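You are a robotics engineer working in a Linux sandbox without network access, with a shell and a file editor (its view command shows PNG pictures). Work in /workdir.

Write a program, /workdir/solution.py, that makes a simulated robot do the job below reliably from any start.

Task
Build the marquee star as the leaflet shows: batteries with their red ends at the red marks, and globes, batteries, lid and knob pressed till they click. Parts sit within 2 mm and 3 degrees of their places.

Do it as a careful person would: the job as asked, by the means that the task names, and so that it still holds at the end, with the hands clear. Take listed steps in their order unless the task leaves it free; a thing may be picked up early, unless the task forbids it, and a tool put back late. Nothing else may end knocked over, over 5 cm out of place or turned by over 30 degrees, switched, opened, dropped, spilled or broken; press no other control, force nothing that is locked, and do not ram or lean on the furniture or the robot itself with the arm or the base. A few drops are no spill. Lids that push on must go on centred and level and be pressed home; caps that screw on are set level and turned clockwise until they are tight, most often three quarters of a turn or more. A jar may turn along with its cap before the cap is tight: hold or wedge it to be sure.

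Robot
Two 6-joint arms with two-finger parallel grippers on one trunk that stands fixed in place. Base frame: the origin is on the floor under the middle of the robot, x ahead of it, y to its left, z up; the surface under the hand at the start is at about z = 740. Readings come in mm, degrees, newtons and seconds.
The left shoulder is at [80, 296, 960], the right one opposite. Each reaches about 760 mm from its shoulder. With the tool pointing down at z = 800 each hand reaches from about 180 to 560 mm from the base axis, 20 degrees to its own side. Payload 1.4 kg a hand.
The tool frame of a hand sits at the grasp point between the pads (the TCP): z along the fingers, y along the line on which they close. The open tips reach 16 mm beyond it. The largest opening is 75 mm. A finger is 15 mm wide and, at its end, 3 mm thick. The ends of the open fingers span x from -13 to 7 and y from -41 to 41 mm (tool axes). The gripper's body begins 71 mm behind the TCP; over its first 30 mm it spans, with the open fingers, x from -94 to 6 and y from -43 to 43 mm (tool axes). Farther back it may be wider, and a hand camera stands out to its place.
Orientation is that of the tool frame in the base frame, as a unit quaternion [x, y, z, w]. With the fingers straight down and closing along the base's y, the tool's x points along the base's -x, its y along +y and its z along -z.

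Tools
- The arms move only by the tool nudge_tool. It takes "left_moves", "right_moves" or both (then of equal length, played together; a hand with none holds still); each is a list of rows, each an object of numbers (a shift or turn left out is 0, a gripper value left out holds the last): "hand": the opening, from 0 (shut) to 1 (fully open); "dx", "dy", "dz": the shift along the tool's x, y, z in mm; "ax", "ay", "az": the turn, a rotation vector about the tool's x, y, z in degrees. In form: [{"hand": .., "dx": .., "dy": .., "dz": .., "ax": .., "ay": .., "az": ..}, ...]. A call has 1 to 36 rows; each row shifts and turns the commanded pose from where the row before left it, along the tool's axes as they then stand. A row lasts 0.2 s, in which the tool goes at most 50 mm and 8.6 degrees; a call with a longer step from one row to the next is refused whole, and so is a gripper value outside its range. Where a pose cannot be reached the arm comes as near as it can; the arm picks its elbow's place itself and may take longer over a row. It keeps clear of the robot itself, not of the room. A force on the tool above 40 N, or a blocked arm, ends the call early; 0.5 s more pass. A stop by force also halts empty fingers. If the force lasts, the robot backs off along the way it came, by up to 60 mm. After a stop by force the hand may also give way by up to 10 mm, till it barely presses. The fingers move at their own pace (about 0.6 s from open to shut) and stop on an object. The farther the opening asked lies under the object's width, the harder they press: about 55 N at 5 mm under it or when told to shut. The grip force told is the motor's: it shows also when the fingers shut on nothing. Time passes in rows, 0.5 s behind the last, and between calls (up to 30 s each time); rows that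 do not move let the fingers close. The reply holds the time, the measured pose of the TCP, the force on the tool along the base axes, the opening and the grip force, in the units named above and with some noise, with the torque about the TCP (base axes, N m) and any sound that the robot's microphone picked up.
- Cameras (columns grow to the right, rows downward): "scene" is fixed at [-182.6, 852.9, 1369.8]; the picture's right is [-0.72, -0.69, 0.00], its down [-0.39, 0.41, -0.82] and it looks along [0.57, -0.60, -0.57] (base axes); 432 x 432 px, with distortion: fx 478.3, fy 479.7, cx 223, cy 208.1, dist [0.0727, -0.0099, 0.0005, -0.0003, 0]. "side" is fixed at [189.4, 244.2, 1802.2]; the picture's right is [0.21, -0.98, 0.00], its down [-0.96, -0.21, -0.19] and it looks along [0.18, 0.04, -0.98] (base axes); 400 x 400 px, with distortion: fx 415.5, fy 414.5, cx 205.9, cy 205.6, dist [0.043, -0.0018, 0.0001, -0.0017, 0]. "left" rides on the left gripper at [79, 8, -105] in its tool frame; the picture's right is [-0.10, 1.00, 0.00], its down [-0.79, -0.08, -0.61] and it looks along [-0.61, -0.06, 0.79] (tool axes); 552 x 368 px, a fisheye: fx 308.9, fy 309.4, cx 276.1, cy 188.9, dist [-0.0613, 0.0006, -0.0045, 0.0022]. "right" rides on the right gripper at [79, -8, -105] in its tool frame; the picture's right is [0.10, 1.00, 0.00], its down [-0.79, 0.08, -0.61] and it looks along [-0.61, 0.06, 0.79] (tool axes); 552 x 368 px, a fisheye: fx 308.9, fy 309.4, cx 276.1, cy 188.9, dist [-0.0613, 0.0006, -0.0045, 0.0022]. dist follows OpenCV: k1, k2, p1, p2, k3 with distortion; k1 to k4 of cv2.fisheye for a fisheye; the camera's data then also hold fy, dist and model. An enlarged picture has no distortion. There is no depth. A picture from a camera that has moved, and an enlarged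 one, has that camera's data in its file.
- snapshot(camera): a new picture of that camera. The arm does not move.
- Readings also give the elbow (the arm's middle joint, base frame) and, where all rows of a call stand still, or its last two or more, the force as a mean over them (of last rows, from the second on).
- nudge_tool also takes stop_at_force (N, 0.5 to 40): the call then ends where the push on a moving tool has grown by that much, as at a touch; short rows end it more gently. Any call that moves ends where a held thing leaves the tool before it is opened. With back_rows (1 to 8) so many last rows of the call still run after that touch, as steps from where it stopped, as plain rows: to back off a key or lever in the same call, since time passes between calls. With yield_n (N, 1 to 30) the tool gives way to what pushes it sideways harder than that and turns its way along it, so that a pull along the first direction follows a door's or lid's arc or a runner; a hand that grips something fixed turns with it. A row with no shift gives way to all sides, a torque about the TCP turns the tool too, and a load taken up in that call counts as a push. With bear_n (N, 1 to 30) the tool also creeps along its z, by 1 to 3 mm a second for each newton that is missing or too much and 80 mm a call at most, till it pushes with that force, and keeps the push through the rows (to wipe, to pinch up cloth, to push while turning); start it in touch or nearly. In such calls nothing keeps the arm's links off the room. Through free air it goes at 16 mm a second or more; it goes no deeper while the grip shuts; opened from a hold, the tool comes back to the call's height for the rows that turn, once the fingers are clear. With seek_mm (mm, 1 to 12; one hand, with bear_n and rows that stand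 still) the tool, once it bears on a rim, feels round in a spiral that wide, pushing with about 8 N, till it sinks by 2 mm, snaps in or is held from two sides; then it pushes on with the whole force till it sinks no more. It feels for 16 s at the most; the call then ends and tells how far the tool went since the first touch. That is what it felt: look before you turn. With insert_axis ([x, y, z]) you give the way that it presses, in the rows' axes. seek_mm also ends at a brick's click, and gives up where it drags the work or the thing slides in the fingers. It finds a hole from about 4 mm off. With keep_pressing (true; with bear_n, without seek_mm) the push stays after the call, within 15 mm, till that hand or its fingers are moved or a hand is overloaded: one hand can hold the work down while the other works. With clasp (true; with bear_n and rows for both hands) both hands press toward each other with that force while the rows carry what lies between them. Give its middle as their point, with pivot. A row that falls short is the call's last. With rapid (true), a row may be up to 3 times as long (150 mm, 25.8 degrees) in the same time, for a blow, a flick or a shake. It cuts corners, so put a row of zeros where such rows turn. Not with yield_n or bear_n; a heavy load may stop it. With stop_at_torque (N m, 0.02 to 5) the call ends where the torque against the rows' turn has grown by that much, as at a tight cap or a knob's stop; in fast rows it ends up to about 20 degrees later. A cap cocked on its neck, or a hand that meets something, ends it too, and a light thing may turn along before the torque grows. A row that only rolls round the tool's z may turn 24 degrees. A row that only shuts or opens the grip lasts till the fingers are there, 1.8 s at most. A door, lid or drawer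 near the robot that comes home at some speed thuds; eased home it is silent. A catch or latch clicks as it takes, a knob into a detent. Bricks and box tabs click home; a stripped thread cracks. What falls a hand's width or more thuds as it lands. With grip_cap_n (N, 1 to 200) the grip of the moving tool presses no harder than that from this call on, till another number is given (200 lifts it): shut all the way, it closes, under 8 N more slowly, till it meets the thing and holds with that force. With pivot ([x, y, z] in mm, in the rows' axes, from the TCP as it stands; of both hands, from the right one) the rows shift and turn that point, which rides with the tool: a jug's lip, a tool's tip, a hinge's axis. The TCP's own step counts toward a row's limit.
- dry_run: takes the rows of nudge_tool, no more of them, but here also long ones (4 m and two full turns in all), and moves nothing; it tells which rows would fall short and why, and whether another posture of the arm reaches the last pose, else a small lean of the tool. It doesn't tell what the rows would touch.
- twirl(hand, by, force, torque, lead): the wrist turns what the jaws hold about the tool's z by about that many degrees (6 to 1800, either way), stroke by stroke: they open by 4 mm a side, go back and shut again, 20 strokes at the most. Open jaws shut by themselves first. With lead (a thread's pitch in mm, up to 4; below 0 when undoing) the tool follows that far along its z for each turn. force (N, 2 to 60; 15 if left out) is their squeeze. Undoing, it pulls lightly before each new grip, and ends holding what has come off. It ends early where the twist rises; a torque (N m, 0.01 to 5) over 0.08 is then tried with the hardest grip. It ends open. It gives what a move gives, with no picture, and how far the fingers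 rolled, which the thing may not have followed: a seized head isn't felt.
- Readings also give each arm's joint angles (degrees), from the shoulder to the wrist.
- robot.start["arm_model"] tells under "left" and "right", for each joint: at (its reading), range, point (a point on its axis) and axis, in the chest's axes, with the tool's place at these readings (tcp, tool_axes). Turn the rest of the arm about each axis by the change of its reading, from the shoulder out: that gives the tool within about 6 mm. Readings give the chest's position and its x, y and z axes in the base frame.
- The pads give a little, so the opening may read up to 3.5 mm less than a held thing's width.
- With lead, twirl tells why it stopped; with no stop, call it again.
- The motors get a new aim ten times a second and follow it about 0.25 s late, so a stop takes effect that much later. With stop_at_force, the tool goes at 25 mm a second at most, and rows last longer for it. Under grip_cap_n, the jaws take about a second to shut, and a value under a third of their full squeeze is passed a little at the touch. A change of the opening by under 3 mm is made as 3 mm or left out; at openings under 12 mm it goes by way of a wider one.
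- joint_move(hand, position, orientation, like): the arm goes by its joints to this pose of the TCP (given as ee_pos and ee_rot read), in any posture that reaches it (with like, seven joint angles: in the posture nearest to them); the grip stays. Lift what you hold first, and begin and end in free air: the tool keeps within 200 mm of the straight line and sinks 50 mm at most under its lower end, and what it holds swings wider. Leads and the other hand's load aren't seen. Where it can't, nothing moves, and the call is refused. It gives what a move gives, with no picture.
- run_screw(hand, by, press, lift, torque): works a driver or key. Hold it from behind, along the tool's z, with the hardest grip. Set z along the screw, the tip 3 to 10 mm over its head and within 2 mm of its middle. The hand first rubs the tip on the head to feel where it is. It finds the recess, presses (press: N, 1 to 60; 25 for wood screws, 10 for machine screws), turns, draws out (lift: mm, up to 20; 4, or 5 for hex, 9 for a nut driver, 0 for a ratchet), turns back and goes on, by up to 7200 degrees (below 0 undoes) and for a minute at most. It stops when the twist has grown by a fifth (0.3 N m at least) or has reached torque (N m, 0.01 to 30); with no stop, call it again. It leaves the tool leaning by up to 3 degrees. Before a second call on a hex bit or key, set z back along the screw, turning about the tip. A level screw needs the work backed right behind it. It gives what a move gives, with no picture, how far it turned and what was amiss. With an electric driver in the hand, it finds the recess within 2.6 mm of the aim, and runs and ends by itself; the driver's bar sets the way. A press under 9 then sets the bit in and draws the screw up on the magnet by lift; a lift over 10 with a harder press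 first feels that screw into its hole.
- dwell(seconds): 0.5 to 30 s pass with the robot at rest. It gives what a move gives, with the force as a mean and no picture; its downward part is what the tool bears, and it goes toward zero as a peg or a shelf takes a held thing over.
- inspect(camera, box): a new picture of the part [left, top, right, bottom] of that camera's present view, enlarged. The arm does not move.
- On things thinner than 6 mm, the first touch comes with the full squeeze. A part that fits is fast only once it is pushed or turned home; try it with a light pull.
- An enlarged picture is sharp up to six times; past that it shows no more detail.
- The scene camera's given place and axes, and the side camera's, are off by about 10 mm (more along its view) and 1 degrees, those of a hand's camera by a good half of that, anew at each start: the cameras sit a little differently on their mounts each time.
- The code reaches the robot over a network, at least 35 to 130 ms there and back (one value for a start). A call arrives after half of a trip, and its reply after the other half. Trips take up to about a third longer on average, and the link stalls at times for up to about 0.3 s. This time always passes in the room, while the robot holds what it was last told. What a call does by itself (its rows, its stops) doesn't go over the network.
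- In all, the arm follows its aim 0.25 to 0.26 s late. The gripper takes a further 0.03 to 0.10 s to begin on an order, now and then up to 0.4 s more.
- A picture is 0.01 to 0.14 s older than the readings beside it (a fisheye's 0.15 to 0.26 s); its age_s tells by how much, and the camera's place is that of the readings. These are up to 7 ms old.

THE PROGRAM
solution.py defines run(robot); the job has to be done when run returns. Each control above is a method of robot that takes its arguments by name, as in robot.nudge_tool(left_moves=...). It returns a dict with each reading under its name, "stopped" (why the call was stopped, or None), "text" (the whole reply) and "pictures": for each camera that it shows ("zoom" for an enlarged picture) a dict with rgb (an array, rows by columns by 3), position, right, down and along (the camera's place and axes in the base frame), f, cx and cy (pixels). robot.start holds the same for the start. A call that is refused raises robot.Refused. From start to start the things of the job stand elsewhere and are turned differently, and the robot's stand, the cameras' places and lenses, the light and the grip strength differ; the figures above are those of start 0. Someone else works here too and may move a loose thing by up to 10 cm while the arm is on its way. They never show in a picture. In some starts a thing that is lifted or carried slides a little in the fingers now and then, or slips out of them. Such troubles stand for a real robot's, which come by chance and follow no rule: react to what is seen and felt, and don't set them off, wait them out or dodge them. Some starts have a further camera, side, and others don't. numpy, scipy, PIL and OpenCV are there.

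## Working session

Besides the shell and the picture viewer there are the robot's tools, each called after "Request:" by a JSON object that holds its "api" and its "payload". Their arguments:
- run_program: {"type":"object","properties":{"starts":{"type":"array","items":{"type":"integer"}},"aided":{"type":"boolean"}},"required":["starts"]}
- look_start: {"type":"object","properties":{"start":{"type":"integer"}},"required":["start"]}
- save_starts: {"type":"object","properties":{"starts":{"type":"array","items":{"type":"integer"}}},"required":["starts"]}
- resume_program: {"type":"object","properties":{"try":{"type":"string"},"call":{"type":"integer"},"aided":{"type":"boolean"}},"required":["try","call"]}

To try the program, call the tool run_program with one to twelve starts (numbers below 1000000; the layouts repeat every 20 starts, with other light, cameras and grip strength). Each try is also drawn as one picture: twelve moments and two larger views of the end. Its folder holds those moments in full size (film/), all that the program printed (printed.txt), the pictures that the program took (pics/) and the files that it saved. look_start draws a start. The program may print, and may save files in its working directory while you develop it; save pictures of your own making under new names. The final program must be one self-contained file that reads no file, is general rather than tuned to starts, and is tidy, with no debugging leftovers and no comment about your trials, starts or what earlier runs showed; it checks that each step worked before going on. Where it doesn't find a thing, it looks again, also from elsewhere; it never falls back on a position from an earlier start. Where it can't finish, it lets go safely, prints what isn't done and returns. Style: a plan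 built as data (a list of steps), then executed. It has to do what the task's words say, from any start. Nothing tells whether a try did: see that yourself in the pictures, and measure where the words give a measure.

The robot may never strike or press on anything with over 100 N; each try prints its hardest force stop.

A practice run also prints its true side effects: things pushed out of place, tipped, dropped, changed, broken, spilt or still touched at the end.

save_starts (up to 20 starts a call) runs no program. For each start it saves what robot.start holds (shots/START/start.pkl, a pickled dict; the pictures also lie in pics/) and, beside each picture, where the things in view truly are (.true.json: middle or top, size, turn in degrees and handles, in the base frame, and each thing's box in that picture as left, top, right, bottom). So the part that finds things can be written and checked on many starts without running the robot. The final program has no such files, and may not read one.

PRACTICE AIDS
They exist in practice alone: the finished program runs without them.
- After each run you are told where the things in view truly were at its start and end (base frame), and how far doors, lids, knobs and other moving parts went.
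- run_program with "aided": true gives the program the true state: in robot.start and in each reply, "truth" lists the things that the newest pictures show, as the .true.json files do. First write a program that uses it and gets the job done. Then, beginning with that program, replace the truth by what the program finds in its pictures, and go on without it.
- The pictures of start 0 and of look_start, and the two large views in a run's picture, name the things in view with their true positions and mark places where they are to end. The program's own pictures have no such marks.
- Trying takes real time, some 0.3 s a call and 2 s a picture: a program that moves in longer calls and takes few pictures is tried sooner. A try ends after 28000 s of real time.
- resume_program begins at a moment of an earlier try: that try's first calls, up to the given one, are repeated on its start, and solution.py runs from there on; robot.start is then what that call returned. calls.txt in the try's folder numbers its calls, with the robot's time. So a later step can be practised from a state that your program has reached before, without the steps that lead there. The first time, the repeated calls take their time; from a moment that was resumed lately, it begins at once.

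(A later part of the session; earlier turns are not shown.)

```bash
cd /workdir && cp -r dev dev_bak9 && python3 final.py && wc -l solution.py && sed -n 1,400p solution.py
```

```text
2013 lines
undefined set()
unused globals ['run']
unused attrs set()
unused locals scan {'score'}
unused locals corners {'eye'}
2013 solution.py
"""Builds the marquee star.

The hand cameras find each thing by fitting the outline of its model to the picture. Looks at the backboard from
several sides teach the arms how their readings err. PLAN, at the end of this file, is then carried out step by step:
a part is looked at, taken, looked at in the fingers and brought to its seat, by way of a place where it is set down
and taken anew if no single grasp will do. A step is done when its part has clicked or is seen to lie right.
"""

import contextlib
import functools
import itertools
import re
from dataclasses import dataclass

import cv2
import numpy as np
from scipy.optimize import least_squares
from scipy.spatial import ConvexHull
from scipy.spatial.transform import Rotation

# ----------------------------------------------------------------------------
# Poses (4 x 4 matrices, mm) and turns (degrees)
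# ----------------------------------------------------------------------------

UP = np.array([0.0, 0.0, 1.0])
DOWN = np.diag([-1.0, 1.0, -1.0])


def turn(vector):
    return cv2.Rodrigues(np.radians(np.array(vector, float)))[0]


def turn_vector(R):
    return np.degrees(Rotation.from_matrix(R).as_rotvec())


def rx(angle):
    return turn([angle, 0, 0])


def ry(angle):
    return turn([0, angle, 0])


def rz(angle):
    return turn([0, 0, angle])


def pose(position=(0, 0, 0), R=np.eye(3)):
    T = np.eye(4)
    T[:3, :3], T[:3, 3] = R, position
    return T


def inv(T):
    return pose(-T[:3, :3].T @ T[:3, 3], T[:3, :3].T)


def apply(T, points):
    return np.asarray(points, float) @ T[:3, :3].T + T[:3, 3]


def shifted(T, shift):
    T = T.copy()
    T[..., :3, 3] += shift
    return T


def twist(x):
    """The pose that shifts by x[:3] and turns by x[3:]."""
    return pose(x[:3], turn(x[3:6]))


def untwist(T):
    return np.r_[T[:3, 3], turn_vector(T[:3, :3])]


def norm(v):
    return float(np.linalg.norm(v))


def unit(v):
    return np.asarray(v, float) / (norm(v) + 1e-12)


def angle_between(a, b):
    return float(np.degrees(np.arccos(np.clip(unit(a) @ unit(b), -1, 1))))


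def turn_between(A, B):
    return norm(turn_vector(A[:3, :3].T @ B[:3, :3]))


def swing(a, b):
    """The shortest turn that takes direction a to direction b."""
    return turn(unit(np.cross(a, b)) * angle_between(a, b))


def heading(v):
    return float(np.degrees(np.arctan2(v[1], v[0])))


def wrap(angle, period=360.0):
    return (angle + period / 2) % period - period / 2


def polar(radius, angle):
    return radius * np.array([np.cos(np.radians(angle)), np.sin(np.radians(angle))])


# ----------------------------------------------------------------------------
# Convex solids, of which all things are modelled
# ----------------------------------------------------------------------------

PAINTS = {
    'black': (14, 13, 12), 'board': (150, 138, 121), 'table': (160, 141, 105), 'felt': (66, 62, 57),
    'wood': (165, 122, 65), 'gold': (140, 92, 18), 'teal': (28, 112, 88), 'pink': (170, 72, 84),
    'red': (150, 20, 14), 'white': (196, 181, 162), 'lamp': (180, 160, 105), 'steel': (70, 65, 55),
    'mint': (62, 125, 95), 'hand': (15, 14, 13), 'paper': (212, 198, 180),
}
SHADES = {'white': (-0.55, -0.55, -0.55), 'pink': (-1.5, -1.3, -1.35)}      # how tones change in the hand's shade


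class Solid:
    """The convex hull of some points. Only a traced solid's outline is sought in pictures."""

    def __init__(self, points, paint, traced=True):
        self.points, self.paint, self.traced = np.array(points, float), paint, traced
        self.planes = np.unique(ConvexHull(self.points).equations.round(6), axis=0)
        self.middle = (self.points.min(0) + self.points.max(0)) / 2
        self.radius = np.linalg.norm(self.points - self.middle, axis=1).max()

    def moved(self, place):
        return Solid(apply(place, self.points), self.paint, self.traced)

    def corners(self, eye):
        return self.points

    def depths(self, eyes, rays):
        """How far along each unit ray the solid begins; inf where it is missed."""
        slope = rays @ self.planes[:, :3].T
        t = -(eyes @ self.planes[:, :3].T + self.planes[:, 3]) / np.where(np.abs(slope) < 1e-9, 1e-9, slope)
        enter = np.where(slope <= -1e-9, t, -np.inf).max(-1)
        leave = np.where(slope > -1e-9, t, np.inf).min(-1)
        return np.where((enter < leave) & (enter > 0), enter, np.inf)


class Ball:
    def __init__(self, radius, paint, middle=np.zeros(3)):
        self.middle, self.radius, self.paint, self.traced = middle, radius, paint, True
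        self.points = middle + radius * np.array([unit(p) for p in itertools.product((-1, 0, 1), repeat=3) if any(p)])

    def moved(self, place):
        return Ball(self.radius, self.paint, apply(place, self.middle))

    def corners(self, eye):
        share = self.radius / norm(eye - self.middle)
        rim = np.c_[polar(self.radius * np.sqrt(max(1 - share ** 2, 0)), np.arange(0, 360, 3.0)).T,
                    np.full(120, self.radius * share)]
        return self.middle + rim @ swing(UP, eye - self.middle + 1e-6).T

    def depths(self, eyes, rays):
        to = self.middle - eyes
        along = (rays * to).sum(-1)
        square = along ** 2 - (to * to).sum(-1) + self.radius ** 2
        return np.where((square > 0) & (along > 0), along - np.sqrt(np.abs(square)), np.inf)


def prism(outline, bottom, top, paint, traced=True):
    return Solid([(x, y, z) for x, y in outline for z in (bottom, top)], paint, traced)


def block(xs, ys, zs, paint, traced=True):
    return Solid(list(itertools.product(xs, ys, zs)), paint, traced)


def lathe(profile, paint, place=np.eye(4), traced=True):
    """A round solid about z from (radius, height) pairs."""
    rings = [(*polar(r, a), z) for r, z in profile for a in np.arange(0, 360, 9.0)]
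    return Solid(apply(place, rings), paint, traced)


# ----------------------------------------------------------------------------
# Pictures: the outlines of the models are fitted to the edges in them
# ----------------------------------------------------------------------------

class View:
    """A picture with its lens. Points are given in the camera's frame (right, down, along)."""

    def __init__(self, picture):
        self.image = np.asarray(picture['rgb'], np.float32)
        self.size = np.array(self.image.shape[1::-1])
        self.focal = np.array([picture['f'], picture.get('fy', picture['f'])])
        self.centre = np.array([picture['cx'], picture['cy']])
        self.fisheye = picture.get('model') == 'fisheye'
        self.bend = picture.get('dist', np.zeros(4))

    def stretch(self, angle):
        return angle * (1 + sum(k * angle ** (2 * i + 2) for i, k in enumerate(self.bend[:4])))

    def project(self, points):
        points = np.asarray(points, float)
        if self.fisheye:
            off = np.hypot(points[..., :1], points[..., 1:2]) + 1e-9
            flat = points[..., :2] / off * self.stretch(np.minimum(np.arctan2(off, points[..., 2:]), 1.3))
        else:
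            flat = points[..., :2] / np.maximum(points[..., 2:], 1e-3)
        return flat * self.focal + self.centre

    def rays(self, pixels):
        flat = (np.asarray(pixels, float) - self.centre) / self.focal
        off = np.hypot(flat[..., :1], flat[..., 1:]) + 1e-9
        table = np.linspace(0, 1.3, 300)
        angle = np.interp(off, self.stretch(table), table) if self.fisheye else np.arctan(off)
        return np.concatenate([flat / off * np.sin(angle), np.cos(angle)], -1)

    def holds(self, pixels, margin=0.0):
        inside = ((pixels >= margin) & (pixels <= self.size - 1 - margin)).all(-1)
        return inside & (np.linalg.norm((pixels - self.centre) / self.focal, axis=-1) < 0.93 if self.fisheye else True)

    def colours(self, pixels):
        grid = pixels.astype(np.float32)
        return cv2.remap(self.image, grid[..., 0], grid[..., 1], cv2.INTER_LINEAR, borderMode=cv2.BORDER_REPLICATE)


def cast(bodies, rays):
    """For each ray, the number of the first solid met among all bodies' solids, or -1."""
    nearest, first, number = np.full(len(rays), np.inf), np.full(len(rays), -1), 0
    for solids, place in bodies:
        eye, local = inv(place)[:3, 3], rays @ place[:3, :3]
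        to = np.array([solid.middle for solid in solids]) - eye
        reached = (to @ local.T) ** 2 >= ((to * to).sum(1) - [solid.radius ** 2 for solid in solids])[:, None]
        for i in np.flatnonzero(reached.any(1)):
            near = np.flatnonzero(reached[i])
            depth = solids[i].depths(eye, local[near])
            closer = depth < nearest[near]
            nearest[near[closer]], first[near[closer]] = depth[closer], number + i
        number += len(solids)
    return first


def cover(view, bodies):
    """The pixels that some bodies hide, with a margin."""
    columns, rows = view.size // 4
    pixels = np.mgrid[:rows, :columns].reshape(2, -1).T[:, ::-1] * 4 + 1.5
    hit = cast(bodies, view.rays(pixels)).reshape(rows, columns) >= 0
    return cv2.resize(cv2.dilate(hit.astype(np.uint8), np.ones((5, 5))), view.size) > 0


def trace(view, solid, place, spacing):
    """Points along a solid's outline (its own frame), their pixels and the outward normals there."""
    corners = solid.corners(inv(place)[:3, 3])
    seen = apply(place, corners)
    if seen[:, 2].min() < 3:
        return np.zeros((0, 3)), np.zeros((0, 2)), np.zeros((0, 2))
    flat = seen[:, :2] / seen[:, 2:] * view.focal[0]
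    ring = cv2.convexHull(flat.astype(np.float32), returnPoints=False)[:, 0]
    after = np.roll(ring, -1)
    lengths = np.linalg.norm(flat[after] - flat[ring], axis=1) + 1e-9
    ends = np.cumsum(lengths)
    count = int(np.clip(ends[-1] / spacing, 8, 600))
    at = (np.arange(count) + 0.5) * ends[-1] / count
    side = np.searchsorted(ends, at)
    a, b = ring[side], after[side]
    share = 1 - (ends[side] - at) / lengths[side]
    share = share * seen[a, 2] / (share * seen[a, 2] + (1 - share) * seen[b, 2])
    points = corners[a] + share[:, None] * (corners[b] - corners[a])
    pixels = view.project(apply(place, points))
    tangent = view.project(apply(place, points + 1e-3 * (corners[b] - corners[a]))) - pixels
    normals = np.c_[tangent[:, 1], -tangent[:, 0]] / (np.linalg.norm(tangent, axis=1)[:, None] + 1e-15)
    keep = view.holds(pixels, 3)
    return points[keep], pixels[keep], normals[keep]


def tone(colours):
    return np.log(np.asarray(colours, np.float32) + 12)


def hue(tones):
    return tones - tones.mean(-1, keepdims=True)


def likeness(steps, expected):
    """How well steps of tone (last axis: the colours) match the expected one, from 0 to 1.

    The more two paints differ in hue, the less it counts which of them is lit more brightly.
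    """
    light = expected.mean(-1, keepdims=True)
    tint = np.linalg.norm(hue(expected), axis=-1, keepdims=True)
    dimming = 1 - np.clip(np.abs(light) / (2.5 * tint + 1e-6), 0.2, 1)
    steps, expected = steps - dimming * steps.mean(-1, keepdims=True), expected - dimming * light
    size = np.linalg.norm(expected, axis=-1) + 1e-6
    agree = np.maximum((steps * expected).sum(-1), 0) / size
    strength = agree / size * (agree / (np.linalg.norm(steps, axis=-1) + 1e-6)) ** 3
    return strength / (strength + 0.35)


class Outline:
    """The visible edges of a model, each with the step of tone that is expected across it."""

    def __init__(self, view, solids, place, others=(), backdrop='table', spacing=4.0):
        traced = [(i, *trace(view, s, place, spacing)) for i, s in enumerate(solids) if s.traced]
        owner = np.concatenate([np.full(len(t[1]), t[0]) for t in traced])
        points, pixels, normals = (np.concatenate([t[k] for t in traced]) for k in (1, 2, 3))
        bodies = [(solids, place), *others]
        paints = np.array([s.paint for body, _ in bodies for s in body] + [backdrop])
        probes = pixels + np.array([-2.2, -0.3, 0.3, 2.2])[:, None, None] * normals
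        deep, inner, outer, far = cast(bodies, view.rays(probes.reshape(-1, 2))).reshape(4, -1)
        tones = tone([PAINTS[p] for p in paints])
        steps = tones[inner] - tones[outer]
        keep = ((inner == owner) & (paints[deep] == paints[inner]) & (paints[far] == paints[outer])
                & (np.linalg.norm(steps, axis=1) > 0.12))
        self.view, self.tones, self.steps = view, tones[owner[keep]], steps[keep]
        self.shaded = self.steps + np.array([SHADES.get(p, (0, 0, 0)) for p in paints])[inner[keep]]
        self.points, self.pixels, self.normals = points[keep], pixels[keep], normals[keep]

    def __len__(self):
        return len(self.points)

    def hue_miss(self):
        """How far the hue just inside the edges is from that of the paints."""
        off = tone(self.view.colours((self.pixels - 3 * self.normals)[None])[0]) - self.tones
        return norm(np.median(hue(off), axis=0))

    def profiles(self, reach):
        """Colours across each edge, and how well each offset looks like the expected step."""
        offsets = np.arange(-reach - 4, reach + 5.0)
        across = self.pixels[:, None] + offsets[:, None] * self.normals[:, None]
        along = (self.normals[:, ::-1] * [1, -1])[:, None]
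        colours = sum(self.view.colours(across + k * along) for k in (-1.5, 0, 1.5)) / 3
        t = tone(colours)
        steps = (t[:, 1:-7] + t[:, 2:-6] + t[:, 3:-5] - t[:, 5:-3] - t[:, 6:-2] - t[:, 7:-1]) / 3
        score = np.maximum(likeness(steps, self.steps[:, None]), likeness(steps, self.shaded[:, None]))
        unrest = np.linalg.norm(t[:, 8:] - t[:, 6:-2], axis=-1) / (np.linalg.norm(steps, axis=-1) + 0.05)
        return colours, score / (1 + unrest ** 2) * self.view.holds(across[:, 4:-4], 1)

    def find(self, reach):
        """The offset of the best edge along each normal, to a fraction of a pixel, and its quality."""
        colours, score = self.profiles(reach)
        offsets, rows = np.arange(-reach, reach + 1.0), np.arange(len(self))
        peaks = (score >= np.roll(score, 1, 1)) & (score >= np.roll(score, -1, 1))
        best = np.argmax(score * peaks * np.exp(-0.5 * (offsets / (0.8 * reach)) ** 2), axis=1)
        near = colours[rows[:, None], best[:, None] + np.arange(1, 8)]
        rise = np.einsum('nlc,nc->nl', np.diff(near, axis=1), near[:, -2] - near[:, 1])
        rise = np.maximum(rise - 0.15 * rise.max(1, keepdims=True), 1e-9)
        return offsets[best] + rise @ np.arange(-2.5, 3) / rise.sum(1), score[rows, best]

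    def best_shift(self, reach):
        """The shift of the whole outline, within reach pixels, that meets the most edges."""
        pace = max(1, reach // 24)
        score = self.profiles(int(1.5 * reach) + 1)[1]
        score = cv2.dilate(score.astype(np.float32), np.ones((1, 2 * max(pace, reach // 12) + 1)))
        grid = np.arange(-reach, reach + 1, pace)
        shifts = np.stack(np.meshgrid(grid, grid), -1).reshape(-1, 2)
        columns = np.rint(self.normals @ shifts.T).astype(int) + score.shape[1] // 2
        total = np.take_along_axis(score, columns, 1).mean(0) * (1 - 0.1 * (shifts ** 2).sum(1) / reach ** 2)
        return shifts[np.argmax(total)]


class Fit:
    """A model's pose, found in a picture from a guess that may be off by reach (mm).

    spread says how far it may shift (mm) and turn (degrees) along the given axes. share is the part of the
    expected edges that the picture bears out, length how much edge there was to see (mm). Blur may swell
    or shrink the whole outline a little, which is the seventh unknown.
    """

    def __init__(self, view, camera, solids, guess, spread, others=(), reach=4.0, axes=np.eye(3)):
        self.place, self.share, self.length, self.support, self.hue_miss = guess, 0.0, 0.0, -np.inf, np.inf
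        self.necks = None
        back = inv(camera)
        others = [(body, back @ place) for body, place in others]
        outline = Outline(view, solids, back @ guess, others)
        if len(outline) < 10:
            return
        frame = pose(apply(guess, outline.points.mean(0)), axes)
        before, after = back @ frame, inv(frame) @ guess
        middle = before[:3, 3]
        across = view.project(middle + swing(UP, middle).T[:2]) - view.project(middle)
        scale = np.sqrt(abs(np.linalg.det(across)))
        prior, x = np.diag(1 / np.r_[spread, 0.2 + 0.06 * scale] ** 2), np.zeros(7)
        reach = int(np.clip(reach * scale, 3, 160))
        if reach > 8:
            aim = view.rays(view.project(middle) + outline.best_shift(reach)) * norm(middle)
            x[:3] = before[:3, :3].T @ (aim - middle)
            reach = max(6, reach // 2)
        for reach in (reach, max(4, reach // 2), max(4, reach // 4), 3):
            outline = Outline(view, solids, before @ twist(x) @ after, others)
            if len(outline) < 10:
                return
            offsets, quality = outline.find(reach)
            targets = outline.pixels + offsets[:, None] * outline.normals
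            worth = np.clip((quality - 0.15) / 0.4, 0, 1) * min(1.0, 60 / len(outline))

            def misses(x):
                pixels = view.project(apply(before @ twist(x) @ after, outline.points))
                return ((pixels - targets) * outline.normals).sum(1) + x[6]

            slopes = np.array([(misses(x + e) - misses(x - e)) / 0.02 for e in 0.01 * np.eye(7)]).T
            for width in reach * np.array([0.6, 0.4, 0.3, 0.25]):
```

Request:
{"api": "run_program", "payload": {"starts": [312,313,314,315,316,317,318,319,301,303,305,311]}}

```text
start 312: the program ran to its end; ended at 1148 s after 500 calls; force stops 0; side effects: none; picture: runs/038_start312/film.png
truly, at the start (base frame, mm): star backboard middle [472.0, 264.0, 751.0], turned -92.0 degrees; glitter liner middle [444.0, 597.0, 781.0], turned -36.0 degrees; star rim middle [476.0, 526.0, 759.0], turned 147.0 degrees; white globe middle [551.0, 76.0, 759.0], turned -45.0 degrees; pink globe middle [605.0, -14.0, 758.0], turned -24.0 degrees; white globe middle [570.0, -63.0, 758.0], turned -29.0 degrees; white globe middle [521.0, 31.0, 758.0], turned -64.0 degrees; pink globe middle [513.0, -21.0, 758.0], turned 87.0 degrees; battery middle [384.0, 11.0, 760.0], turned -87.0 degrees; battery middle [428.0, 13.0, 760.0], turned -87.0 degrees; battery middle [472.0, 16.0, 760.0], turned -87.0 degrees; battery lid middle [411.0, -103.0, 755.0], turned -87.0 degrees; dimmer knob middle [501.0, -121.0, 754.0], turned 6.0 degrees; globe tray middle [486.0, -44.0, 749.0], turned -87.0 degrees
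truly, at the end (base frame, mm): star backboard middle [471.0, 265.0, 751.0], turned -93.0 degrees; glitter liner middle [500.0, 273.0, 760.0], turned -21.0 degrees; star rim middle [489.0, 270.0, 758.0], turned 51.0 degrees; white globe middle [452.0, 234.0, 769.0], turned -61.0 degrees; pink globe middle [511.0, 212.0, 769.0], turned -113.0 degrees; white globe middle [455.0, 298.0, 769.0], turned 51.0 degrees; white globe middle [551.0, 261.0, 769.0], turned 64.0 degrees; pink globe middle [516.0, 314.0, 769.0], turned 86.0 degrees; battery middle [371.0, 284.0, 754.0], turned -92.0 degrees; battery middle [388.0, 283.0, 754.0], turned -93.0 degrees; battery middle [353.0, 285.0, 754.0], turned -93.0 degrees; battery lid middle [371.0, 284.0, 765.0], turned -93.0 degrees; dimmer knob middle [368.0, 224.0, 759.0], turned -7.0 degrees; star tray middle [461.0, 545.0, 753.0], turned -89.0 degrees
done: glitter liner over the sockets
done: rim round the liner
white globe at the top: the white globe is not where it was
done: pink globe on the left
done: white globe at the top
done: pink globe on the right
done: white globe at the lower left
done: white globe at the lower right
done: middle battery
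done: upper battery
done: lower battery
battery lid: the lid is not where it was
battery lid: the lid is not where it was
done: battery lid
done: dimmer knob

start 313: the program ran to its end; ended at 1176 s after 484 calls; force stops 0; side effects: none; picture: runs/038_start313/film.png
truly, at the start (base frame, mm): star backboard middle [355.0, 201.0, 751.0], turned -89.0 degrees; glitter liner middle [366.0, 452.0, 781.0], turned -104.0 degrees; star rim middle [371.0, 510.0, 759.0], turned -11.0 degrees; white globe middle [509.0, -61.0, 758.0], turned -19.0 degrees; pink globe middle [490.0, -106.0, 758.0], turned 150.0 degrees; white globe middle [547.0, -162.0, 752.0], turned -138.0 degrees; white globe middle [438.0, -41.0, 758.0], turned 28.0 degrees; pink globe middle [433.0, -228.0, 758.0], turned 112.0 degrees; battery middle [295.0, -71.0, 760.0], turned -91.0 degrees; battery middle [339.0, -71.0, 760.0], turned -91.0 degrees; battery middle [383.0, -72.0, 760.0], turned -91.0 degrees; battery lid middle [314.0, -186.0, 755.0], turned -91.0 degrees; dimmer knob middle [381.0, -196.0, 754.0], turned 37.0 degrees; globe tray middle [393.0, -132.0, 749.0], turned -91.0 degrees; marquee leaflet middle [685.0, 183.0, 873.0], turned -93.0 degrees; star tray middle [361.0, 481.0, 753.0], turned -89.0 degrees
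truly, at the end (base frame, mm): star backboard middle [354.0, 201.0, 751.0], turned -89.0 degrees; glitter liner middle [383.0, 193.0, 760.0], turned -161.0 degrees; star rim middle [390.0, 201.0, 758.0], turned -89.0 degrees; white globe middle [336.0, 232.0, 769.0], turned 58.0 degrees; pink globe middle [398.0, 150.0, 769.0], turned -36.0 degrees; white globe middle [337.0, 169.0, 769.0], turned -4.0 degrees; white globe middle [434.0, 202.0, 769.0], turned 78.0 degrees; pink globe middle [396.0, 253.0, 769.0], turned 90.0 degrees; battery middle [253.0, 213.0, 754.0], turned -89.0 degrees; battery middle [271.0, 213.0, 754.0], turned -89.0 degrees; battery middle [235.0, 213.0, 754.0], turned -89.0 degrees; battery lid middle [253.0, 213.0, 765.0], turned -89.0 degrees; dimmer knob middle [254.0, 153.0, 759.0], turned -66.0 degrees; star tray middle [361.0, 481.0, 753.0], turned -89.0 degrees; folded teal t-shirt middle [580.0, -455.0, 771.0], turned -89.0 degrees; folded teal t-shirt middle [590.0, -451.0, 750.0], turned -91.0 degrees
done: glitter liner over the sockets
done: rim round the liner
done: white globe at the top
done: pink globe on the left
done: pink globe on the right
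done: white globe at the lower left
done: white globe at the lower right
done: middle battery
done: upper battery
lower battery: stopped in row 10 (right hand): the held thing left the tool; the commanded pose is now the measured one
done: lower battery
done: battery lid
done: dimmer knob

start 314: the program ran to its end; ended at 894 s after 404 calls; force stops 0; side effects: none; picture: runs/038_start314/film.png
truly, at the start (base frame, mm): star backboard middle [444.0, 233.0, 751.0], turned -88.0 degrees; glitter liner middle [452.0, 520.0, 781.0], turned -58.0 degrees; star rim middle [467.0, 529.0, 759.0], turned -170.0 degrees; white globe middle [561.0, 29.0, 758.0], turned -157.0 degrees; pink globe middle [540.0, -25.0, 761.0], turned -85.0 degrees; white globe middle [616.0, -185.0, 752.0], turned 74.0 degrees; white globe middle [491.0, -20.0, 758.0], turned 30.0 degrees; pink globe middle [482.0, -97.0, 758.0], turned -101.0 degrees; battery middle [342.0, 19.0, 760.0], turned -85.0 degrees; battery middle [386.0, 23.0, 760.0], turned -85.0 degrees; battery middle [430.0, 26.0, 760.0], turned -85.0 degrees; battery lid middle [372.0, -94.0, 755.0], turned -85.0 degrees; dimmer knob middle [450.0, -51.0, 754.0], turned 111.0 degrees; globe tray middle [445.0, -33.0, 749.0], turned -85.0 degrees; star tray middle [442.0, 524.0, 753.0], turned -94.0 degrees; marquee leaflet middle [721.0, 221.0, 873.0], turned -88.0 degrees
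truly, at the end (base frame, mm): star backboard middle [444.0, 234.0, 751.0], turned -89.0 degrees; glitter liner middle [479.0, 235.0, 760.0], turned -89.0 degrees; star rim middle [462.0, 229.0, 758.0], turned 128.0 degrees; white globe middle [524.0, 236.0, 769.0], turned 43.0 degrees; pink globe middle [485.0, 286.0, 769.0], turned -68.0 degrees; white globe middle [427.0, 202.0, 769.0], turned 47.0 degrees; white globe middle [425.0, 265.0, 769.0], turned 65.0 degrees; pink globe middle [488.0, 184.0, 769.0], turned 132.0 degrees; battery middle [342.0, 246.0, 754.0], turned -88.0 degrees; battery middle [360.0, 246.0, 754.0], turned -88.0 degrees; battery middle [324.0, 245.0, 754.0], turned -88.0 degrees; battery lid middle [342.0, 246.0, 765.0], turned -88.0 degrees; dimmer knob middle [344.0, 186.0, 759.0], turned -149.0 degrees; star tray middle [442.0, 524.0, 753.0], turned -94.0 degrees
done: glitter liner over the sockets
done: rim round the liner
done: white globe at the top
done: pink globe on the left
done: pink globe on the right
done: white globe at the lower left
done: white globe at the lower right
done: middle battery
done: upper battery
done: lower battery
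done: battery lid
done: dimmer knob

start 315: the program ran to its end; ended at 1294 s after 523 calls; force stops 0; side effects: none; picture: runs/038_start315/film.png
truly, at the start (base frame, mm): star backboard middle [450.0, 130.0, 751.0], turned -90.0 degrees; glitter liner middle [442.0, 382.0, 775.0], turned -89.0 degrees; star rim middle [443.0, 382.0, 759.0], turned -89.0 degrees; white globe middle [526.0, -12.0, 758.0], turned 130.0 degrees; pink globe middle [532.0, -85.0, 758.0], turned 9.0 degrees; white globe middle [631.0, -160.0, 752.0], turned -173.0 degrees; white globe middle [449.0, -52.0, 758.0], turned -48.0 degrees; pink globe middle [479.0, -227.0, 758.0], turned 41.0 degrees; battery middle [336.0, -68.0, 760.0], turned -88.0 degrees; battery middle [380.0, -67.0, 760.0], turned -88.0 degrees; battery middle [424.0, -65.0, 760.0], turned -88.0 degrees; battery lid middle [361.0, -182.0, 755.0], turned -88.0 degrees; dimmer knob middle [423.0, -144.0, 754.0], turned -88.0 degrees; globe tray middle [437.0, -125.0, 749.0], turned -88.0 degrees; star tray middle [437.0, 382.0, 753.0], turned -89.0 degrees; marquee leaflet middle [741.0, 122.0, 873.0], turned -89.0 degrees
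truly, at the end (base frame, mm): star backboard middle [420.0, 136.0, 751.0], turned -89.0 degrees; glitter liner middle [449.0, 145.0, 760.0], turned -17.0 degrees; star rim middle [449.0, 146.0, 758.0], turned -17.0 degrees; white globe middle [403.0, 104.0, 769.0], turned -162.0 degrees; pink globe middle [462.0, 188.0, 769.0], turned -56.0 degrees; white globe middle [402.0, 167.0, 769.0], turned -64.0 degrees; white globe middle [500.0, 138.0, 769.0], turned -153.0 degrees; pink globe middle [464.0, 86.0, 769.0], turned 54.0 degrees; battery middle [319.0, 148.0, 754.0], turned -89.0 degrees; battery middle [301.0, 148.0, 754.0], turned -89.0 degrees; battery middle [337.0, 149.0, 754.0], turned -89.0 degrees; battery lid middle [319.0, 148.0, 765.0], turned -89.0 degrees; dimmer knob middle [320.0, 88.0, 759.0], turned -77.0 degrees; star tray middle [437.0, 382.0, 753.0], turned -89.0 degrees
done: glitter liner over the sockets
done: rim round the liner
done: white globe at the top
done: pink globe on the left
done: pink globe on the right
done: white globe at the lower left
done: white globe at the lower right
done: middle battery
upper battery: the battery is not where it was
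done: lower battery
done: upper battery
done: battery lid
done: dimmer knob

start 316: the program ran to its end; ended at 1047 s after 436 calls; force stops 0; side effects: none; picture: runs/038_start316/film.png
truly, at the start (base frame, mm): star backboard middle [296.0, 168.0, 751.0], turned -91.0 degrees; glitter liner middle [332.0, 464.0, 775.0], turned -98.0 degrees; star rim middle [333.0, 464.0, 759.0], turned -98.0 degrees; white globe middle [403.0, -18.0, 758.0], turned 83.0 degrees; pink globe middle [451.0, -125.0, 759.0], turned -118.0 degrees; white globe middle [404.0, -228.0, 758.0], turned 86.0 degrees; white globe middle [374.0, -73.0, 761.0], turned -98.0 degrees; pink globe middle [374.0, -114.0, 758.0], turned 98.0 degrees; battery middle [240.0, -28.0, 760.0], turned -98.0 degrees; battery middle [284.0, -35.0, 760.0], turned -98.0 degrees; battery middle [327.0, -41.0, 760.0], turned -98.0 degrees; battery lid middle [271.0, -144.0, 755.0], turned 57.0 degrees; dimmer knob middle [316.0, -216.0, 754.0], turned 85.0 degrees; globe tray middle [329.0, -102.0, 749.0], turned -98.0 degrees; marquee leaflet middle [637.0, 173.0, 873.0], turned -89.0 degrees; star tray middle [328.0, 465.0, 753.0], turned -98.0 degrees
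truly, at the end (base frame, mm): star backboard middle [327.0, 167.0, 751.0], turned -87.0 degrees; glitter liner middle [345.0, 163.0, 760.0], turned 129.0 degrees; star rim middle [344.0, 162.0, 758.0], turned 129.0 degrees; white globe middle [308.0, 198.0, 769.0], turned 132.0 degrees; pink globe middle [367.0, 221.0, 769.0], turned -117.0 degrees; white globe middle [310.0, 135.0, 769.0], turned -89.0 degrees; white globe middle [407.0, 171.0, 769.0], turned 139.0 degrees; pink globe middle [372.0, 118.0, 769.0], turned 103.0 degrees; battery middle [225.0, 177.0, 754.0], turned -87.0 degrees; battery middle [243.0, 177.0, 754.0], turned -88.0 degrees; battery middle [207.0, 176.0, 754.0], turned -88.0 degrees; battery lid middle [225.0, 177.0, 765.0], turned 93.0 degrees; dimmer knob middle [228.0, 117.0, 759.0], turned -28.0 degrees; star tray middle [328.0, 465.0, 753.0], turned -98.0 degrees; folded teal t-shirt middle [530.0, -454.0, 771.0], turned -89.0 degrees; folded teal t-shirt middle [540.0, -450.0, 750.0], turned -91.0 degrees
done: glitter liner over the sockets
done: rim round the liner
done: white globe at the top
done: pink globe on the left
done: pink globe on the right
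done: white globe at the lower left
done: white globe at the lower right
done: middle battery
done: upper battery
done: lower battery
done: battery lid
done: dimmer knob

start 317: the program ran to its end; ended at 1168 s after 489 calls; force stops 0; side effects: none; picture: runs/038_start317/film.png
truly, at the start (base frame, mm): star backboard middle [320.0, 223.0, 751.0], turned -94.0 degrees; glitter liner middle [315.0, 502.0, 775.0], turned -88.0 degrees; star rim middle [316.0, 502.0, 759.0], turned -88.0 degrees; white globe middle [462.0, 69.0, 758.0], turned 72.0 degrees; pink globe middle [513.0, -46.0, 752.0], turned -155.0 degrees; white globe middle [533.0, -120.0, 752.0], turned 121.0 degrees; white globe middle [397.0, 16.0, 758.0], turned 93.0 degrees; pink globe middle [392.0, -37.0, 758.0], turned 77.0 degrees; battery middle [246.0, 15.0, 760.0], turned -90.0 degrees; battery middle [290.0, 15.0, 760.0], turned -90.0 degrees; battery middle [334.0, 15.0, 760.0], turned -90.0 degrees; battery lid middle [257.0, -94.0, 755.0], turned 101.0 degrees; dimmer knob middle [323.0, -104.0, 754.0], turned 51.0 degrees; globe tray middle [345.0, -45.0, 749.0], turned -90.0 degrees; marquee leaflet middle [632.0, 246.0, 873.0], turned -95.0 degrees; star tray middle [311.0, 501.0, 753.0], turned -88.0 degrees
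truly, at the end (base frame, mm): star backboard middle [345.0, 220.0, 751.0], turned -94.0 degrees; glitter liner middle [364.0, 225.0, 760.0], turned 50.0 degrees; star rim middle [374.0, 228.0, 758.0], turned -21.0 degrees; white globe middle [325.0, 190.0, 769.0], turned 63.0 degrees; pink globe middle [384.0, 166.0, 769.0], turned 168.0 degrees; white globe middle [424.0, 215.0, 769.0], turned -34.0 degrees; white globe middle [329.0, 253.0, 769.0], turned 155.0 degrees; pink globe middle [390.0, 269.0, 769.0], turned -111.0 degrees; battery middle [227.0, 242.0, 754.0], turned -93.0 degrees; battery middle [245.0, 241.0, 754.0], turned -93.0 degrees; battery middle [263.0, 240.0, 754.0], turned -94.0 degrees; battery lid middle [245.0, 241.0, 765.0], turned 86.0 degrees; dimmer knob middle [241.0, 181.0, 759.0], turned 160.0 degrees; star tray middle [311.0, 501.0, 753.0], turned -88.0 degrees; folded teal t-shirt middle [530.0, -404.0, 771.0], turned -89.0 degrees; folded teal t-shirt middle [540.0, -400.0, 750.0], turned -91.0 degrees
done: glitter liner over the sockets
done: rim round the liner
done: white globe at the top
done: pink globe on the left
pink globe on the right: the pink globe is not where it was
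done: white globe at the lower left
done: pink globe on the right
done: white globe at the lower right
done: middle battery
done: upper battery
done: lower battery
done: battery lid
done: dimmer knob

start 318: the program ran to its end; ended at 1162 s after 469 calls; force stops 0; side effects: none; picture: runs/038_start318/film.png
truly, at the start (base frame, mm): star backboard middle [363.0, 195.0, 751.0], turned -85.0 degrees; glitter liner middle [376.0, 487.0, 781.0], turned -98.0 degrees; star rim middle [346.0, 500.0, 759.0], turned 153.0 degrees; white globe middle [493.0, -5.0, 758.0], turned 121.0 degrees; pink globe middle [571.0, -150.0, 752.0], turned 53.0 degrees; white globe middle [494.0, -211.0, 758.0], turned 156.0 degrees; white globe middle [430.0, -22.0, 758.0], turned 85.0 degrees; pink globe middle [429.0, -112.0, 758.0], turned 2.0 degrees; battery middle [294.0, -27.0, 760.0], turned -96.0 degrees; battery middle [338.0, -32.0, 760.0], turned -96.0 degrees; battery middle [382.0, -36.0, 760.0], turned -96.0 degrees; battery lid middle [302.0, -143.0, 755.0], turned -96.0 degrees; dimmer knob middle [370.0, -171.0, 754.0], turned -96.0 degrees; globe tray middle [386.0, -97.0, 749.0], turned -96.0 degrees; marquee leaflet middle [666.0, 182.0, 873.0], turned -87.0 degrees; star tray middle [371.0, 494.0, 753.0], turned -92.0 degrees
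truly, at the end (base frame, mm): star backboard middle [364.0, 196.0, 751.0], turned -86.0 degrees; glitter liner middle [381.0, 203.0, 760.0], turned 59.0 degrees; star rim middle [393.0, 188.0, 758.0], turned -158.0 degrees; white globe middle [348.0, 163.0, 769.0], turned -41.0 degrees; pink globe middle [410.0, 148.0, 769.0], turned 48.0 degrees; white globe middle [343.0, 226.0, 769.0], turned -134.0 degrees; white globe middle [443.0, 202.0, 769.0], turned -131.0 degrees; pink globe middle [402.0, 250.0, 769.0], turned -116.0 degrees; battery middle [279.0, 203.0, 754.0], turned -86.0 degrees; battery middle [262.0, 202.0, 754.0], turned -86.0 degrees; battery middle [244.0, 200.0, 754.0], turned -86.0 degrees; battery lid middle [262.0, 202.0, 765.0], turned -86.0 degrees; dimmer knob middle [266.0, 142.0, 759.0], turned -51.0 degrees; star tray middle [371.0, 494.0, 753.0], turned -92.0 degrees; folded teal t-shirt middle [580.0, -454.0, 771.0], turned -89.0 degrees; folded teal t-shirt middle [590.0, -450.0, 750.0], turned -91.0 degrees
done: glitter liner over the sockets
done: rim round the liner
done: white globe at the top
done: pink globe on the left
done: pink globe on the right
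done: white globe at the lower left
done: white globe at the lower right
done: middle battery
done: upper battery
done: lower battery
done: battery lid
done: dimmer knob

start 319: the program ran to its end; ended at 1056 s after 437 calls; force stops 0; side effects: none; picture: runs/038_start319/film.png
truly, at the start (base frame, mm): star backboard middle [441.0, 69.0, 751.0], turned -86.0 degrees; glitter liner middle [441.0, 350.0, 775.0], turned -88.0 degrees; star rim middle [441.0, 350.0, 759.0], turned -88.0 degrees; white globe middle [537.0, -103.0, 758.0], turned 89.0 degrees; pink globe middle [528.0, -199.0, 761.0], turned -84.0 degrees; white globe middle [523.0, -250.0, 758.0], turned 46.0 degrees; white globe middle [454.0, -133.0, 758.0], turned -107.0 degrees; pink globe middle [429.0, -231.0, 758.0], turned 7.0 degrees; battery middle [329.0, -160.0, 760.0], turned -84.0 degrees; battery middle [372.0, -155.0, 760.0], turned -84.0 degrees; battery middle [416.0, -150.0, 760.0], turned -84.0 degrees; battery lid middle [335.0, -246.0, 755.0], turned 92.0 degrees; dimmer knob middle [403.0, -302.0, 754.0], turned 26.0 degrees; globe tray middle [433.0, -209.0, 749.0], turned -84.0 degrees; star tray middle [436.0, 349.0, 753.0], turned -88.0 degrees
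truly, at the end (base frame, mm): star backboard middle [441.0, 68.0, 751.0], turned -86.0 degrees; glitter liner middle [458.0, 75.0, 760.0], turned 58.0 degrees; star rim middle [477.0, 71.0, 758.0], turned -86.0 degrees; white globe middle [426.0, 35.0, 769.0], turned 89.0 degrees; pink globe middle [480.0, 122.0, 769.0], turned 166.0 degrees; white globe middle [421.0, 99.0, 769.0], turned -2.0 degrees; white globe middle [521.0, 74.0, 769.0], turned -24.0 degrees; pink globe middle [487.0, 20.0, 769.0], turned -157.0 degrees; battery middle [357.0, 76.0, 754.0], turned -86.0 degrees; battery middle [339.0, 75.0, 754.0], turned -86.0 degrees; battery middle [321.0, 74.0, 754.0], turned -86.0 degrees; battery lid middle [339.0, 75.0, 765.0], turned -86.0 degrees; dimmer knob middle [344.0, 15.0, 759.0], turned 14.0 degrees; star tray middle [436.0, 350.0, 753.0], turned -88.0 degrees; globe tray middle [433.0, -209.0, 749.0], turned -84.0 degrees
done: glitter liner over the sockets
done: rim round the liner
done: white globe at the top
done: pink globe on the left
done: pink globe on the right
done: white globe at the lower left
done: white globe at the lower right
done: middle battery
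done: upper battery
done: lower battery
done: battery lid
done: dimmer knob

start 301: the program ran to its end; ended at 1062 s after 429 calls; force stops 0; side effects: none; picture: runs/038_start301/film.png
truly, at the start (base frame, mm): star backboard middle [324.0, 160.0, 751.0], turned -97.0 degrees; glitter liner middle [326.0, 454.0, 778.0], turned -90.0 degrees; star rim middle [309.0, 460.0, 759.0], turned 54.0 degrees; white globe middle [469.0, -4.0, 752.0], turned -16.0 degrees; pink globe middle [423.0, -192.0, 761.0], turned -98.0 degrees; white globe middle [426.0, -255.0, 758.0], turned 151.0 degrees; white globe middle [411.0, -135.0, 758.0], turned -60.0 degrees; pink globe middle [363.0, -219.0, 761.0], turned -98.0 degrees; battery middle [239.0, -106.0, 760.0], turned -98.0 degrees; battery middle [282.0, -112.0, 760.0], turned -98.0 degrees; battery middle [326.0, -118.0, 760.0], turned -98.0 degrees; battery lid middle [244.0, -188.0, 755.0], turned -111.0 degrees; dimmer knob middle [261.0, -261.0, 754.0], turned 8.0 degrees; globe tray middle [328.0, -179.0, 749.0], turned -98.0 degrees; folded teal t-shirt middle [530.0, -505.0, 771.0], turned -89.0 degrees; marquee leaflet middle [644.0, 127.0, 873.0], turned -87.0 degrees
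truly, at the end (base frame, mm): star backboard middle [341.0, 159.0, 751.0], turned -98.0 degrees; glitter liner middle [357.0, 152.0, 760.0], turned 118.0 degrees; star rim middle [370.0, 165.0, 758.0], turned -26.0 degrees; white globe middle [420.0, 148.0, 769.0], turned 90.0 degrees; pink globe middle [375.0, 103.0, 769.0], turned 21.0 degrees; white globe middle [318.0, 131.0, 769.0], turned -19.0 degrees; white globe middle [327.0, 193.0, 769.0], turned 78.0 degrees; pink globe middle [390.0, 204.0, 769.0], turned -65.0 degrees; battery middle [242.0, 188.0, 754.0], turned -98.0 degrees; battery middle [260.0, 185.0, 754.0], turned -98.0 degrees; battery middle [224.0, 190.0, 754.0], turned -98.0 degrees; battery lid middle [242.0, 188.0, 765.0], turned -98.0 degrees; dimmer knob middle [234.0, 128.0, 759.0], turned -11.0 degrees; star tray middle [334.0, 451.0, 753.0], turned -78.0 degrees; folded teal t-shirt middle [530.0, -505.0, 771.0], turned -89.0 degrees; folded teal t-shirt middle [540.0, -501.0, 750.0], turned -91.0 degrees
done: glitter liner over the sockets
done: rim round the liner
done: white globe at the top
pink globe on the left: the pink globe is not where it was
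done: pink globe on the right
done: pink globe on the left
done: white globe at the lower left
done: white globe at the lower right
done: middle battery
done: upper battery
done: lower battery
done: battery lid
done: dimmer knob

start 303: the program ran to its end; ended at 1226 s after 472 calls; force stops 0; side effects: none; picture: runs/038_start303/film.png
truly, at the start (base frame, mm): star backboard middle [468.0, 95.0, 751.0], turned -90.0 degrees; glitter liner middle [477.0, 374.0, 781.0], turned -77.0 degrees; star rim middle [489.0, 380.0, 759.0], turned -124.0 degrees; white globe middle [608.0, -108.0, 758.0], turned 151.0 degrees; pink globe middle [589.0, -163.0, 758.0], turned 88.0 degrees; white globe middle [565.0, -358.0, 753.0], turned -13.0 degrees; white globe middle [553.0, -105.0, 758.0], turned 138.0 degrees; pink globe middle [528.0, -205.0, 758.0], turned -132.0 degrees; battery middle [396.0, -135.0, 760.0], turned -90.0 degrees; battery middle [440.0, -135.0, 760.0], turned -90.0 degrees; battery middle [484.0, -135.0, 760.0], turned -90.0 degrees; battery lid middle [404.0, -233.0, 755.0], turned 14.0 degrees; dimmer knob middle [472.0, -222.0, 754.0], turned 98.0 degrees; globe tray middle [495.0, -195.0, 749.0], turned -90.0 degrees; star tray middle [474.0, 374.0, 753.0], turned -82.0 degrees
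truly, at the end (base frame, mm): star backboard middle [468.0, 95.0, 751.0], turned -91.0 degrees; glitter liner middle [496.0, 86.0, 760.0], turned -163.0 degrees; star rim middle [497.0, 85.0, 758.0], turned -163.0 degrees; white globe middle [450.0, 63.0, 769.0], turned 70.0 degrees; pink globe middle [510.0, 43.0, 769.0], turned 150.0 degrees; white globe middle [548.0, 94.0, 769.0], turned -117.0 degrees; white globe middle [451.0, 127.0, 769.0], turned 164.0 degrees; pink globe middle [511.0, 146.0, 769.0], turned 120.0 degrees; battery middle [349.0, 110.0, 754.0], turned -89.0 degrees; battery middle [385.0, 109.0, 754.0], turned -90.0 degrees; battery middle [367.0, 110.0, 754.0], turned -91.0 degrees; battery lid middle [367.0, 110.0, 765.0], turned 90.0 degrees; dimmer knob middle [367.0, 50.0, 759.0], turned 174.0 degrees; star tray middle [474.0, 374.0, 753.0], turned -82.0 degrees
done: glitter liner over the sockets
done: rim round the liner
done: white globe at the top
done: pink globe on the left
done: pink globe on the right
done: white globe at the lower left
done: white globe at the lower right
done: middle battery
done: upper battery
done: lower battery
done: battery lid
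dimmer knob: the knob is not where it was
done: dimmer knob

start 305: the program ran to its end; ended at 1143 s after 468 calls; force stops 0; side effects: none; picture: runs/038_start305/film.png
truly, at the start (base frame, mm): star backboard middle [353.0, 127.0, 751.0], turned -89.0 degrees; glitter liner middle [380.0, 448.0, 775.0], turned -87.0 degrees; star rim middle [381.0, 448.0, 759.0], turned -87.0 degrees; white globe middle [482.0, -61.0, 759.0], turned -147.0 degrees; pink globe middle [561.0, -174.0, 752.0], turned 2.0 degrees; white globe middle [512.0, -393.0, 752.0], turned 83.0 degrees; white globe middle [404.0, -137.0, 758.0], turned -161.0 degrees; pink globe middle [446.0, -203.0, 758.0], turned 99.0 degrees; battery middle [296.0, -85.0, 760.0], turned -90.0 degrees; battery middle [340.0, -85.0, 760.0], turned -90.0 degrees; battery middle [384.0, -85.0, 760.0], turned -90.0 degrees; battery lid middle [317.0, -200.0, 755.0], turned -90.0 degrees; dimmer knob middle [381.0, -243.0, 754.0], turned -116.0 degrees; globe tray middle [395.0, -145.0, 749.0], turned -90.0 degrees
truly, at the end (base frame, mm): star backboard middle [353.0, 127.0, 751.0], turned -89.0 degrees; glitter liner middle [388.0, 127.0, 760.0], turned -89.0 degrees; star rim middle [381.0, 137.0, 758.0], turned -17.0 degrees; white globe middle [334.0, 158.0, 769.0], turned 169.0 degrees; pink globe middle [396.0, 76.0, 769.0], turned 98.0 degrees; white globe middle [335.0, 94.0, 769.0], turned 157.0 degrees; white globe middle [432.0, 129.0, 769.0], turned -57.0 degrees; pink globe middle [394.0, 179.0, 769.0], turned 152.0 degrees; battery middle [251.0, 138.0, 754.0], turned -88.0 degrees; battery middle [269.0, 139.0, 754.0], turned -89.0 degrees; battery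 middle [233.0, 138.0, 754.0], turned -88.0 degrees; battery lid middle [251.0, 138.0, 765.0], turned -89.0 degrees; dimmer knob middle [253.0, 78.0, 759.0], turned -99.0 degrees; star tray middle [376.0, 447.0, 753.0], turned -87.0 degrees; folded teal t-shirt middle [581.0, -507.0, 771.0], turned -88.0 degrees; folded teal t-shirt middle [591.0, -502.0, 750.0], turned -91.0 degrees
done: glitter liner over the sockets
done: rim round the liner
done: white globe at the top
done: pink globe on the left
done: pink globe on the right
done: white globe at the lower left
done: white globe at the lower right
done: middle battery
done: upper battery
done: lower battery
done: battery lid
done: dimmer knob

start 311: the program ran to its end; ended at 1088 s after 449 calls; force stops 0; side effects: none; picture: runs/038_start311/film.png
truly, at the start (base frame, mm): star backboard middle [420.0, 49.0, 751.0], turned -98.0 degrees; glitter liner middle [439.0, 369.0, 781.0], turned -103.0 degrees; star rim middle [410.0, 365.0, 759.0], turned 80.0 degrees; white globe middle [542.0, -136.0, 758.0], turned -139.0 degrees; pink globe middle [530.0, -226.0, 761.0], turned -90.0 degrees; white globe middle [595.0, -309.0, 752.0], turned -30.0 degrees; white globe middle [481.0, -160.0, 758.0], turned 139.0 degrees; pink globe middle [494.0, -286.0, 758.0], turned -133.0 degrees; battery middle [336.0, -165.0, 760.0], turned -90.0 degrees; battery middle [380.0, -165.0, 760.0], turned -90.0 degrees; battery middle [424.0, -165.0, 760.0], turned -90.0 degrees; battery lid middle [359.0, -294.0, 755.0], turned -102.0 degrees; dimmer knob middle [432.0, -322.0, 754.0], turned -109.0 degrees; globe tray middle [435.0, -225.0, 749.0], turned -90.0 degrees; star tray middle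 [435.0, 372.0, 753.0], turned -103.0 degrees; marquee leaflet middle [713.0, 80.0, 873.0], turned -90.0 degrees
truly, at the end (base frame, mm): star backboard middle [421.0, 50.0, 751.0], turned -98.0 degrees; glitter liner middle [448.0, 37.0, 760.0], turned -170.0 degrees; star rim middle [437.0, 42.0, 758.0], turned 118.0 degrees; white globe middle [500.0, 39.0, 769.0], turned -37.0 degrees; pink globe middle [470.0, 95.0, 769.0], turned -32.0 degrees; white globe middle [399.0, 21.0, 769.0], turned -76.0 degrees; white globe middle [407.0, 84.0, 769.0], turned 169.0 degrees; pink globe middle [456.0, -7.0, 769.0], turned 163.0 degrees; battery middle [305.0, 80.0, 754.0], turned -98.0 degrees; battery middle [340.0, 75.0, 754.0], turned -98.0 degrees; battery middle [322.0, 77.0, 755.0], turned -97.0 degrees; battery lid middle [322.0, 77.0, 765.0], turned -98.0 degrees; dimmer knob middle [314.0, 18.0, 759.0], turned -46.0 degrees; star tray middle [435.0, 372.0, 753.0], turned -103.0 degrees; globe tray middle [435.0, -225.0, 749.0], turned -90.0 degrees; folded teal t-shirt middle [630.0, -555.0, 771.0], turned -89.0 degrees
done: glitter liner over the sockets
done: rim round the liner
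done: white globe at the top
done: pink globe on the left
done: pink globe on the right
done: white globe at the lower left
done: white globe at the lower right
done: middle battery
done: upper battery
done: lower battery
done: battery lid
done: dimmer knob
```

View /workdir/runs/038_start313/film.png

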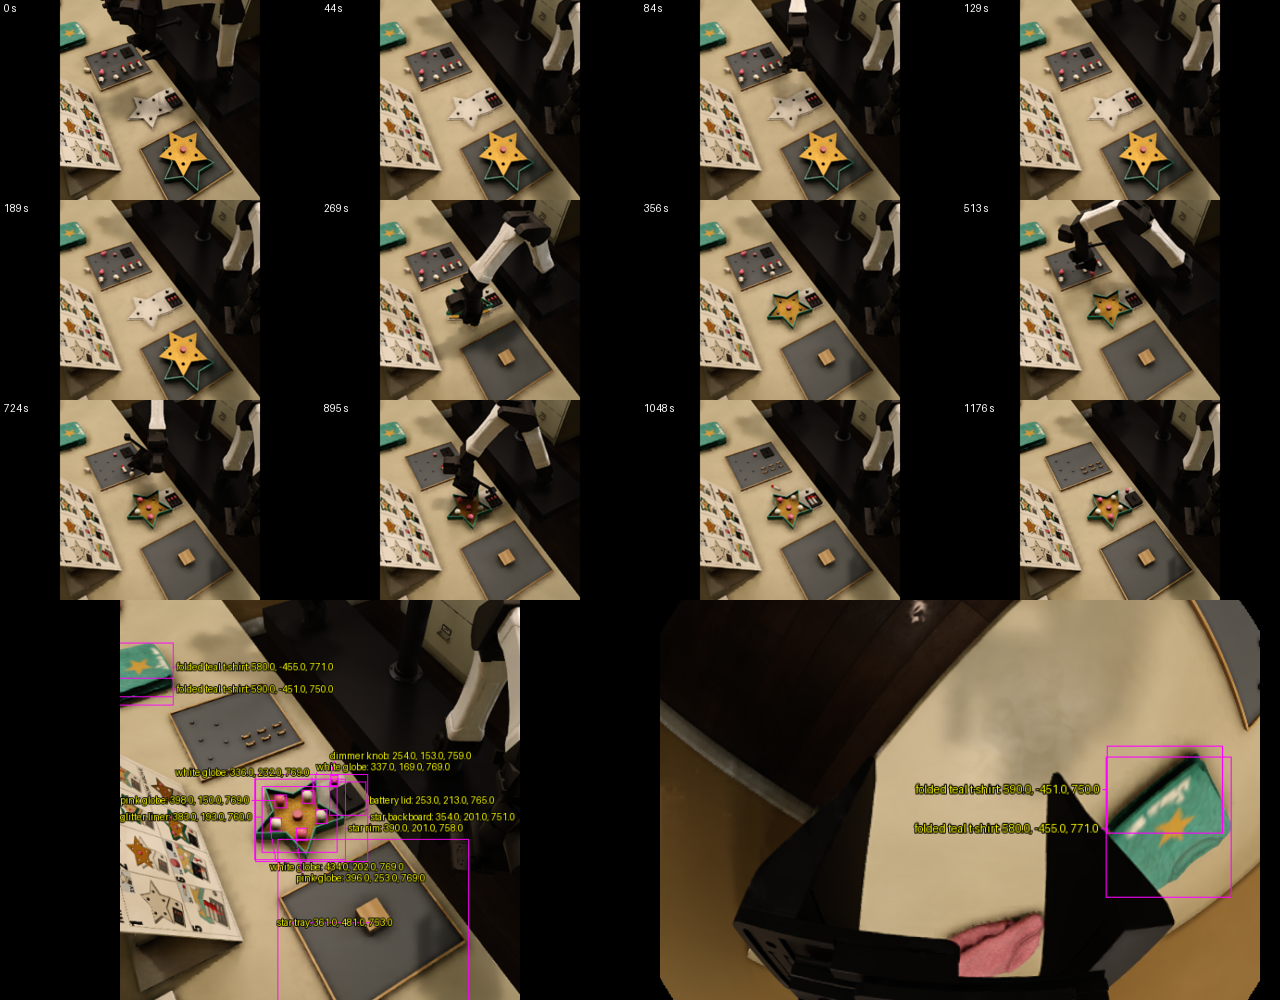

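```bash
cd /workdir && cat en.py && ls runs/038_start313 runs/038_start313/film && cp solution.py final_v2.py
```

```text
exec(open('off.py').read())
# en.py run : the last true places of the parts in the board's frame
for d in sorted(glob.glob(f'runs/{sys.argv[1]}_start*')):
    L=pickle.load(open(d+'/log.pkl','rb')); last={}
    for n,k,r in L:
        tr=r and r.get('truth')
        if not tr: continue
        T=true_things(0,tr); B=[t for t in T if t.kind is BOARD]
        if B:
            for t in T:
                if t.kind in (LINER,RIM,LID,KNOB): last[t.kind]=inv(B[0].place)@t.place
    s=''
    for st in PLAN:
        if st.kind in (LINER,RIM,LID):
            o=inv(st.seat)@last[st.kind]; s+=' %s %.1f z %.1f yaw %.1f |'%(st.kind.name,norm(o[:2,3]),o[2,3],wrap(heading(o[:3,0]),st.kind.period))
    print(d[5:],s)
runs/038_start313:
calls.txt
film
film.png
pics
printed.txt
solution.py

runs/038_start313/film:
00_0s.png
01_44s.png
02_84s.png
03_129s.png
04_189s.png
05_269s.png
06_356s.png
07_513s.png
08_724s.png
09_895s.png
10_1048s.png
11_1176s.png
```

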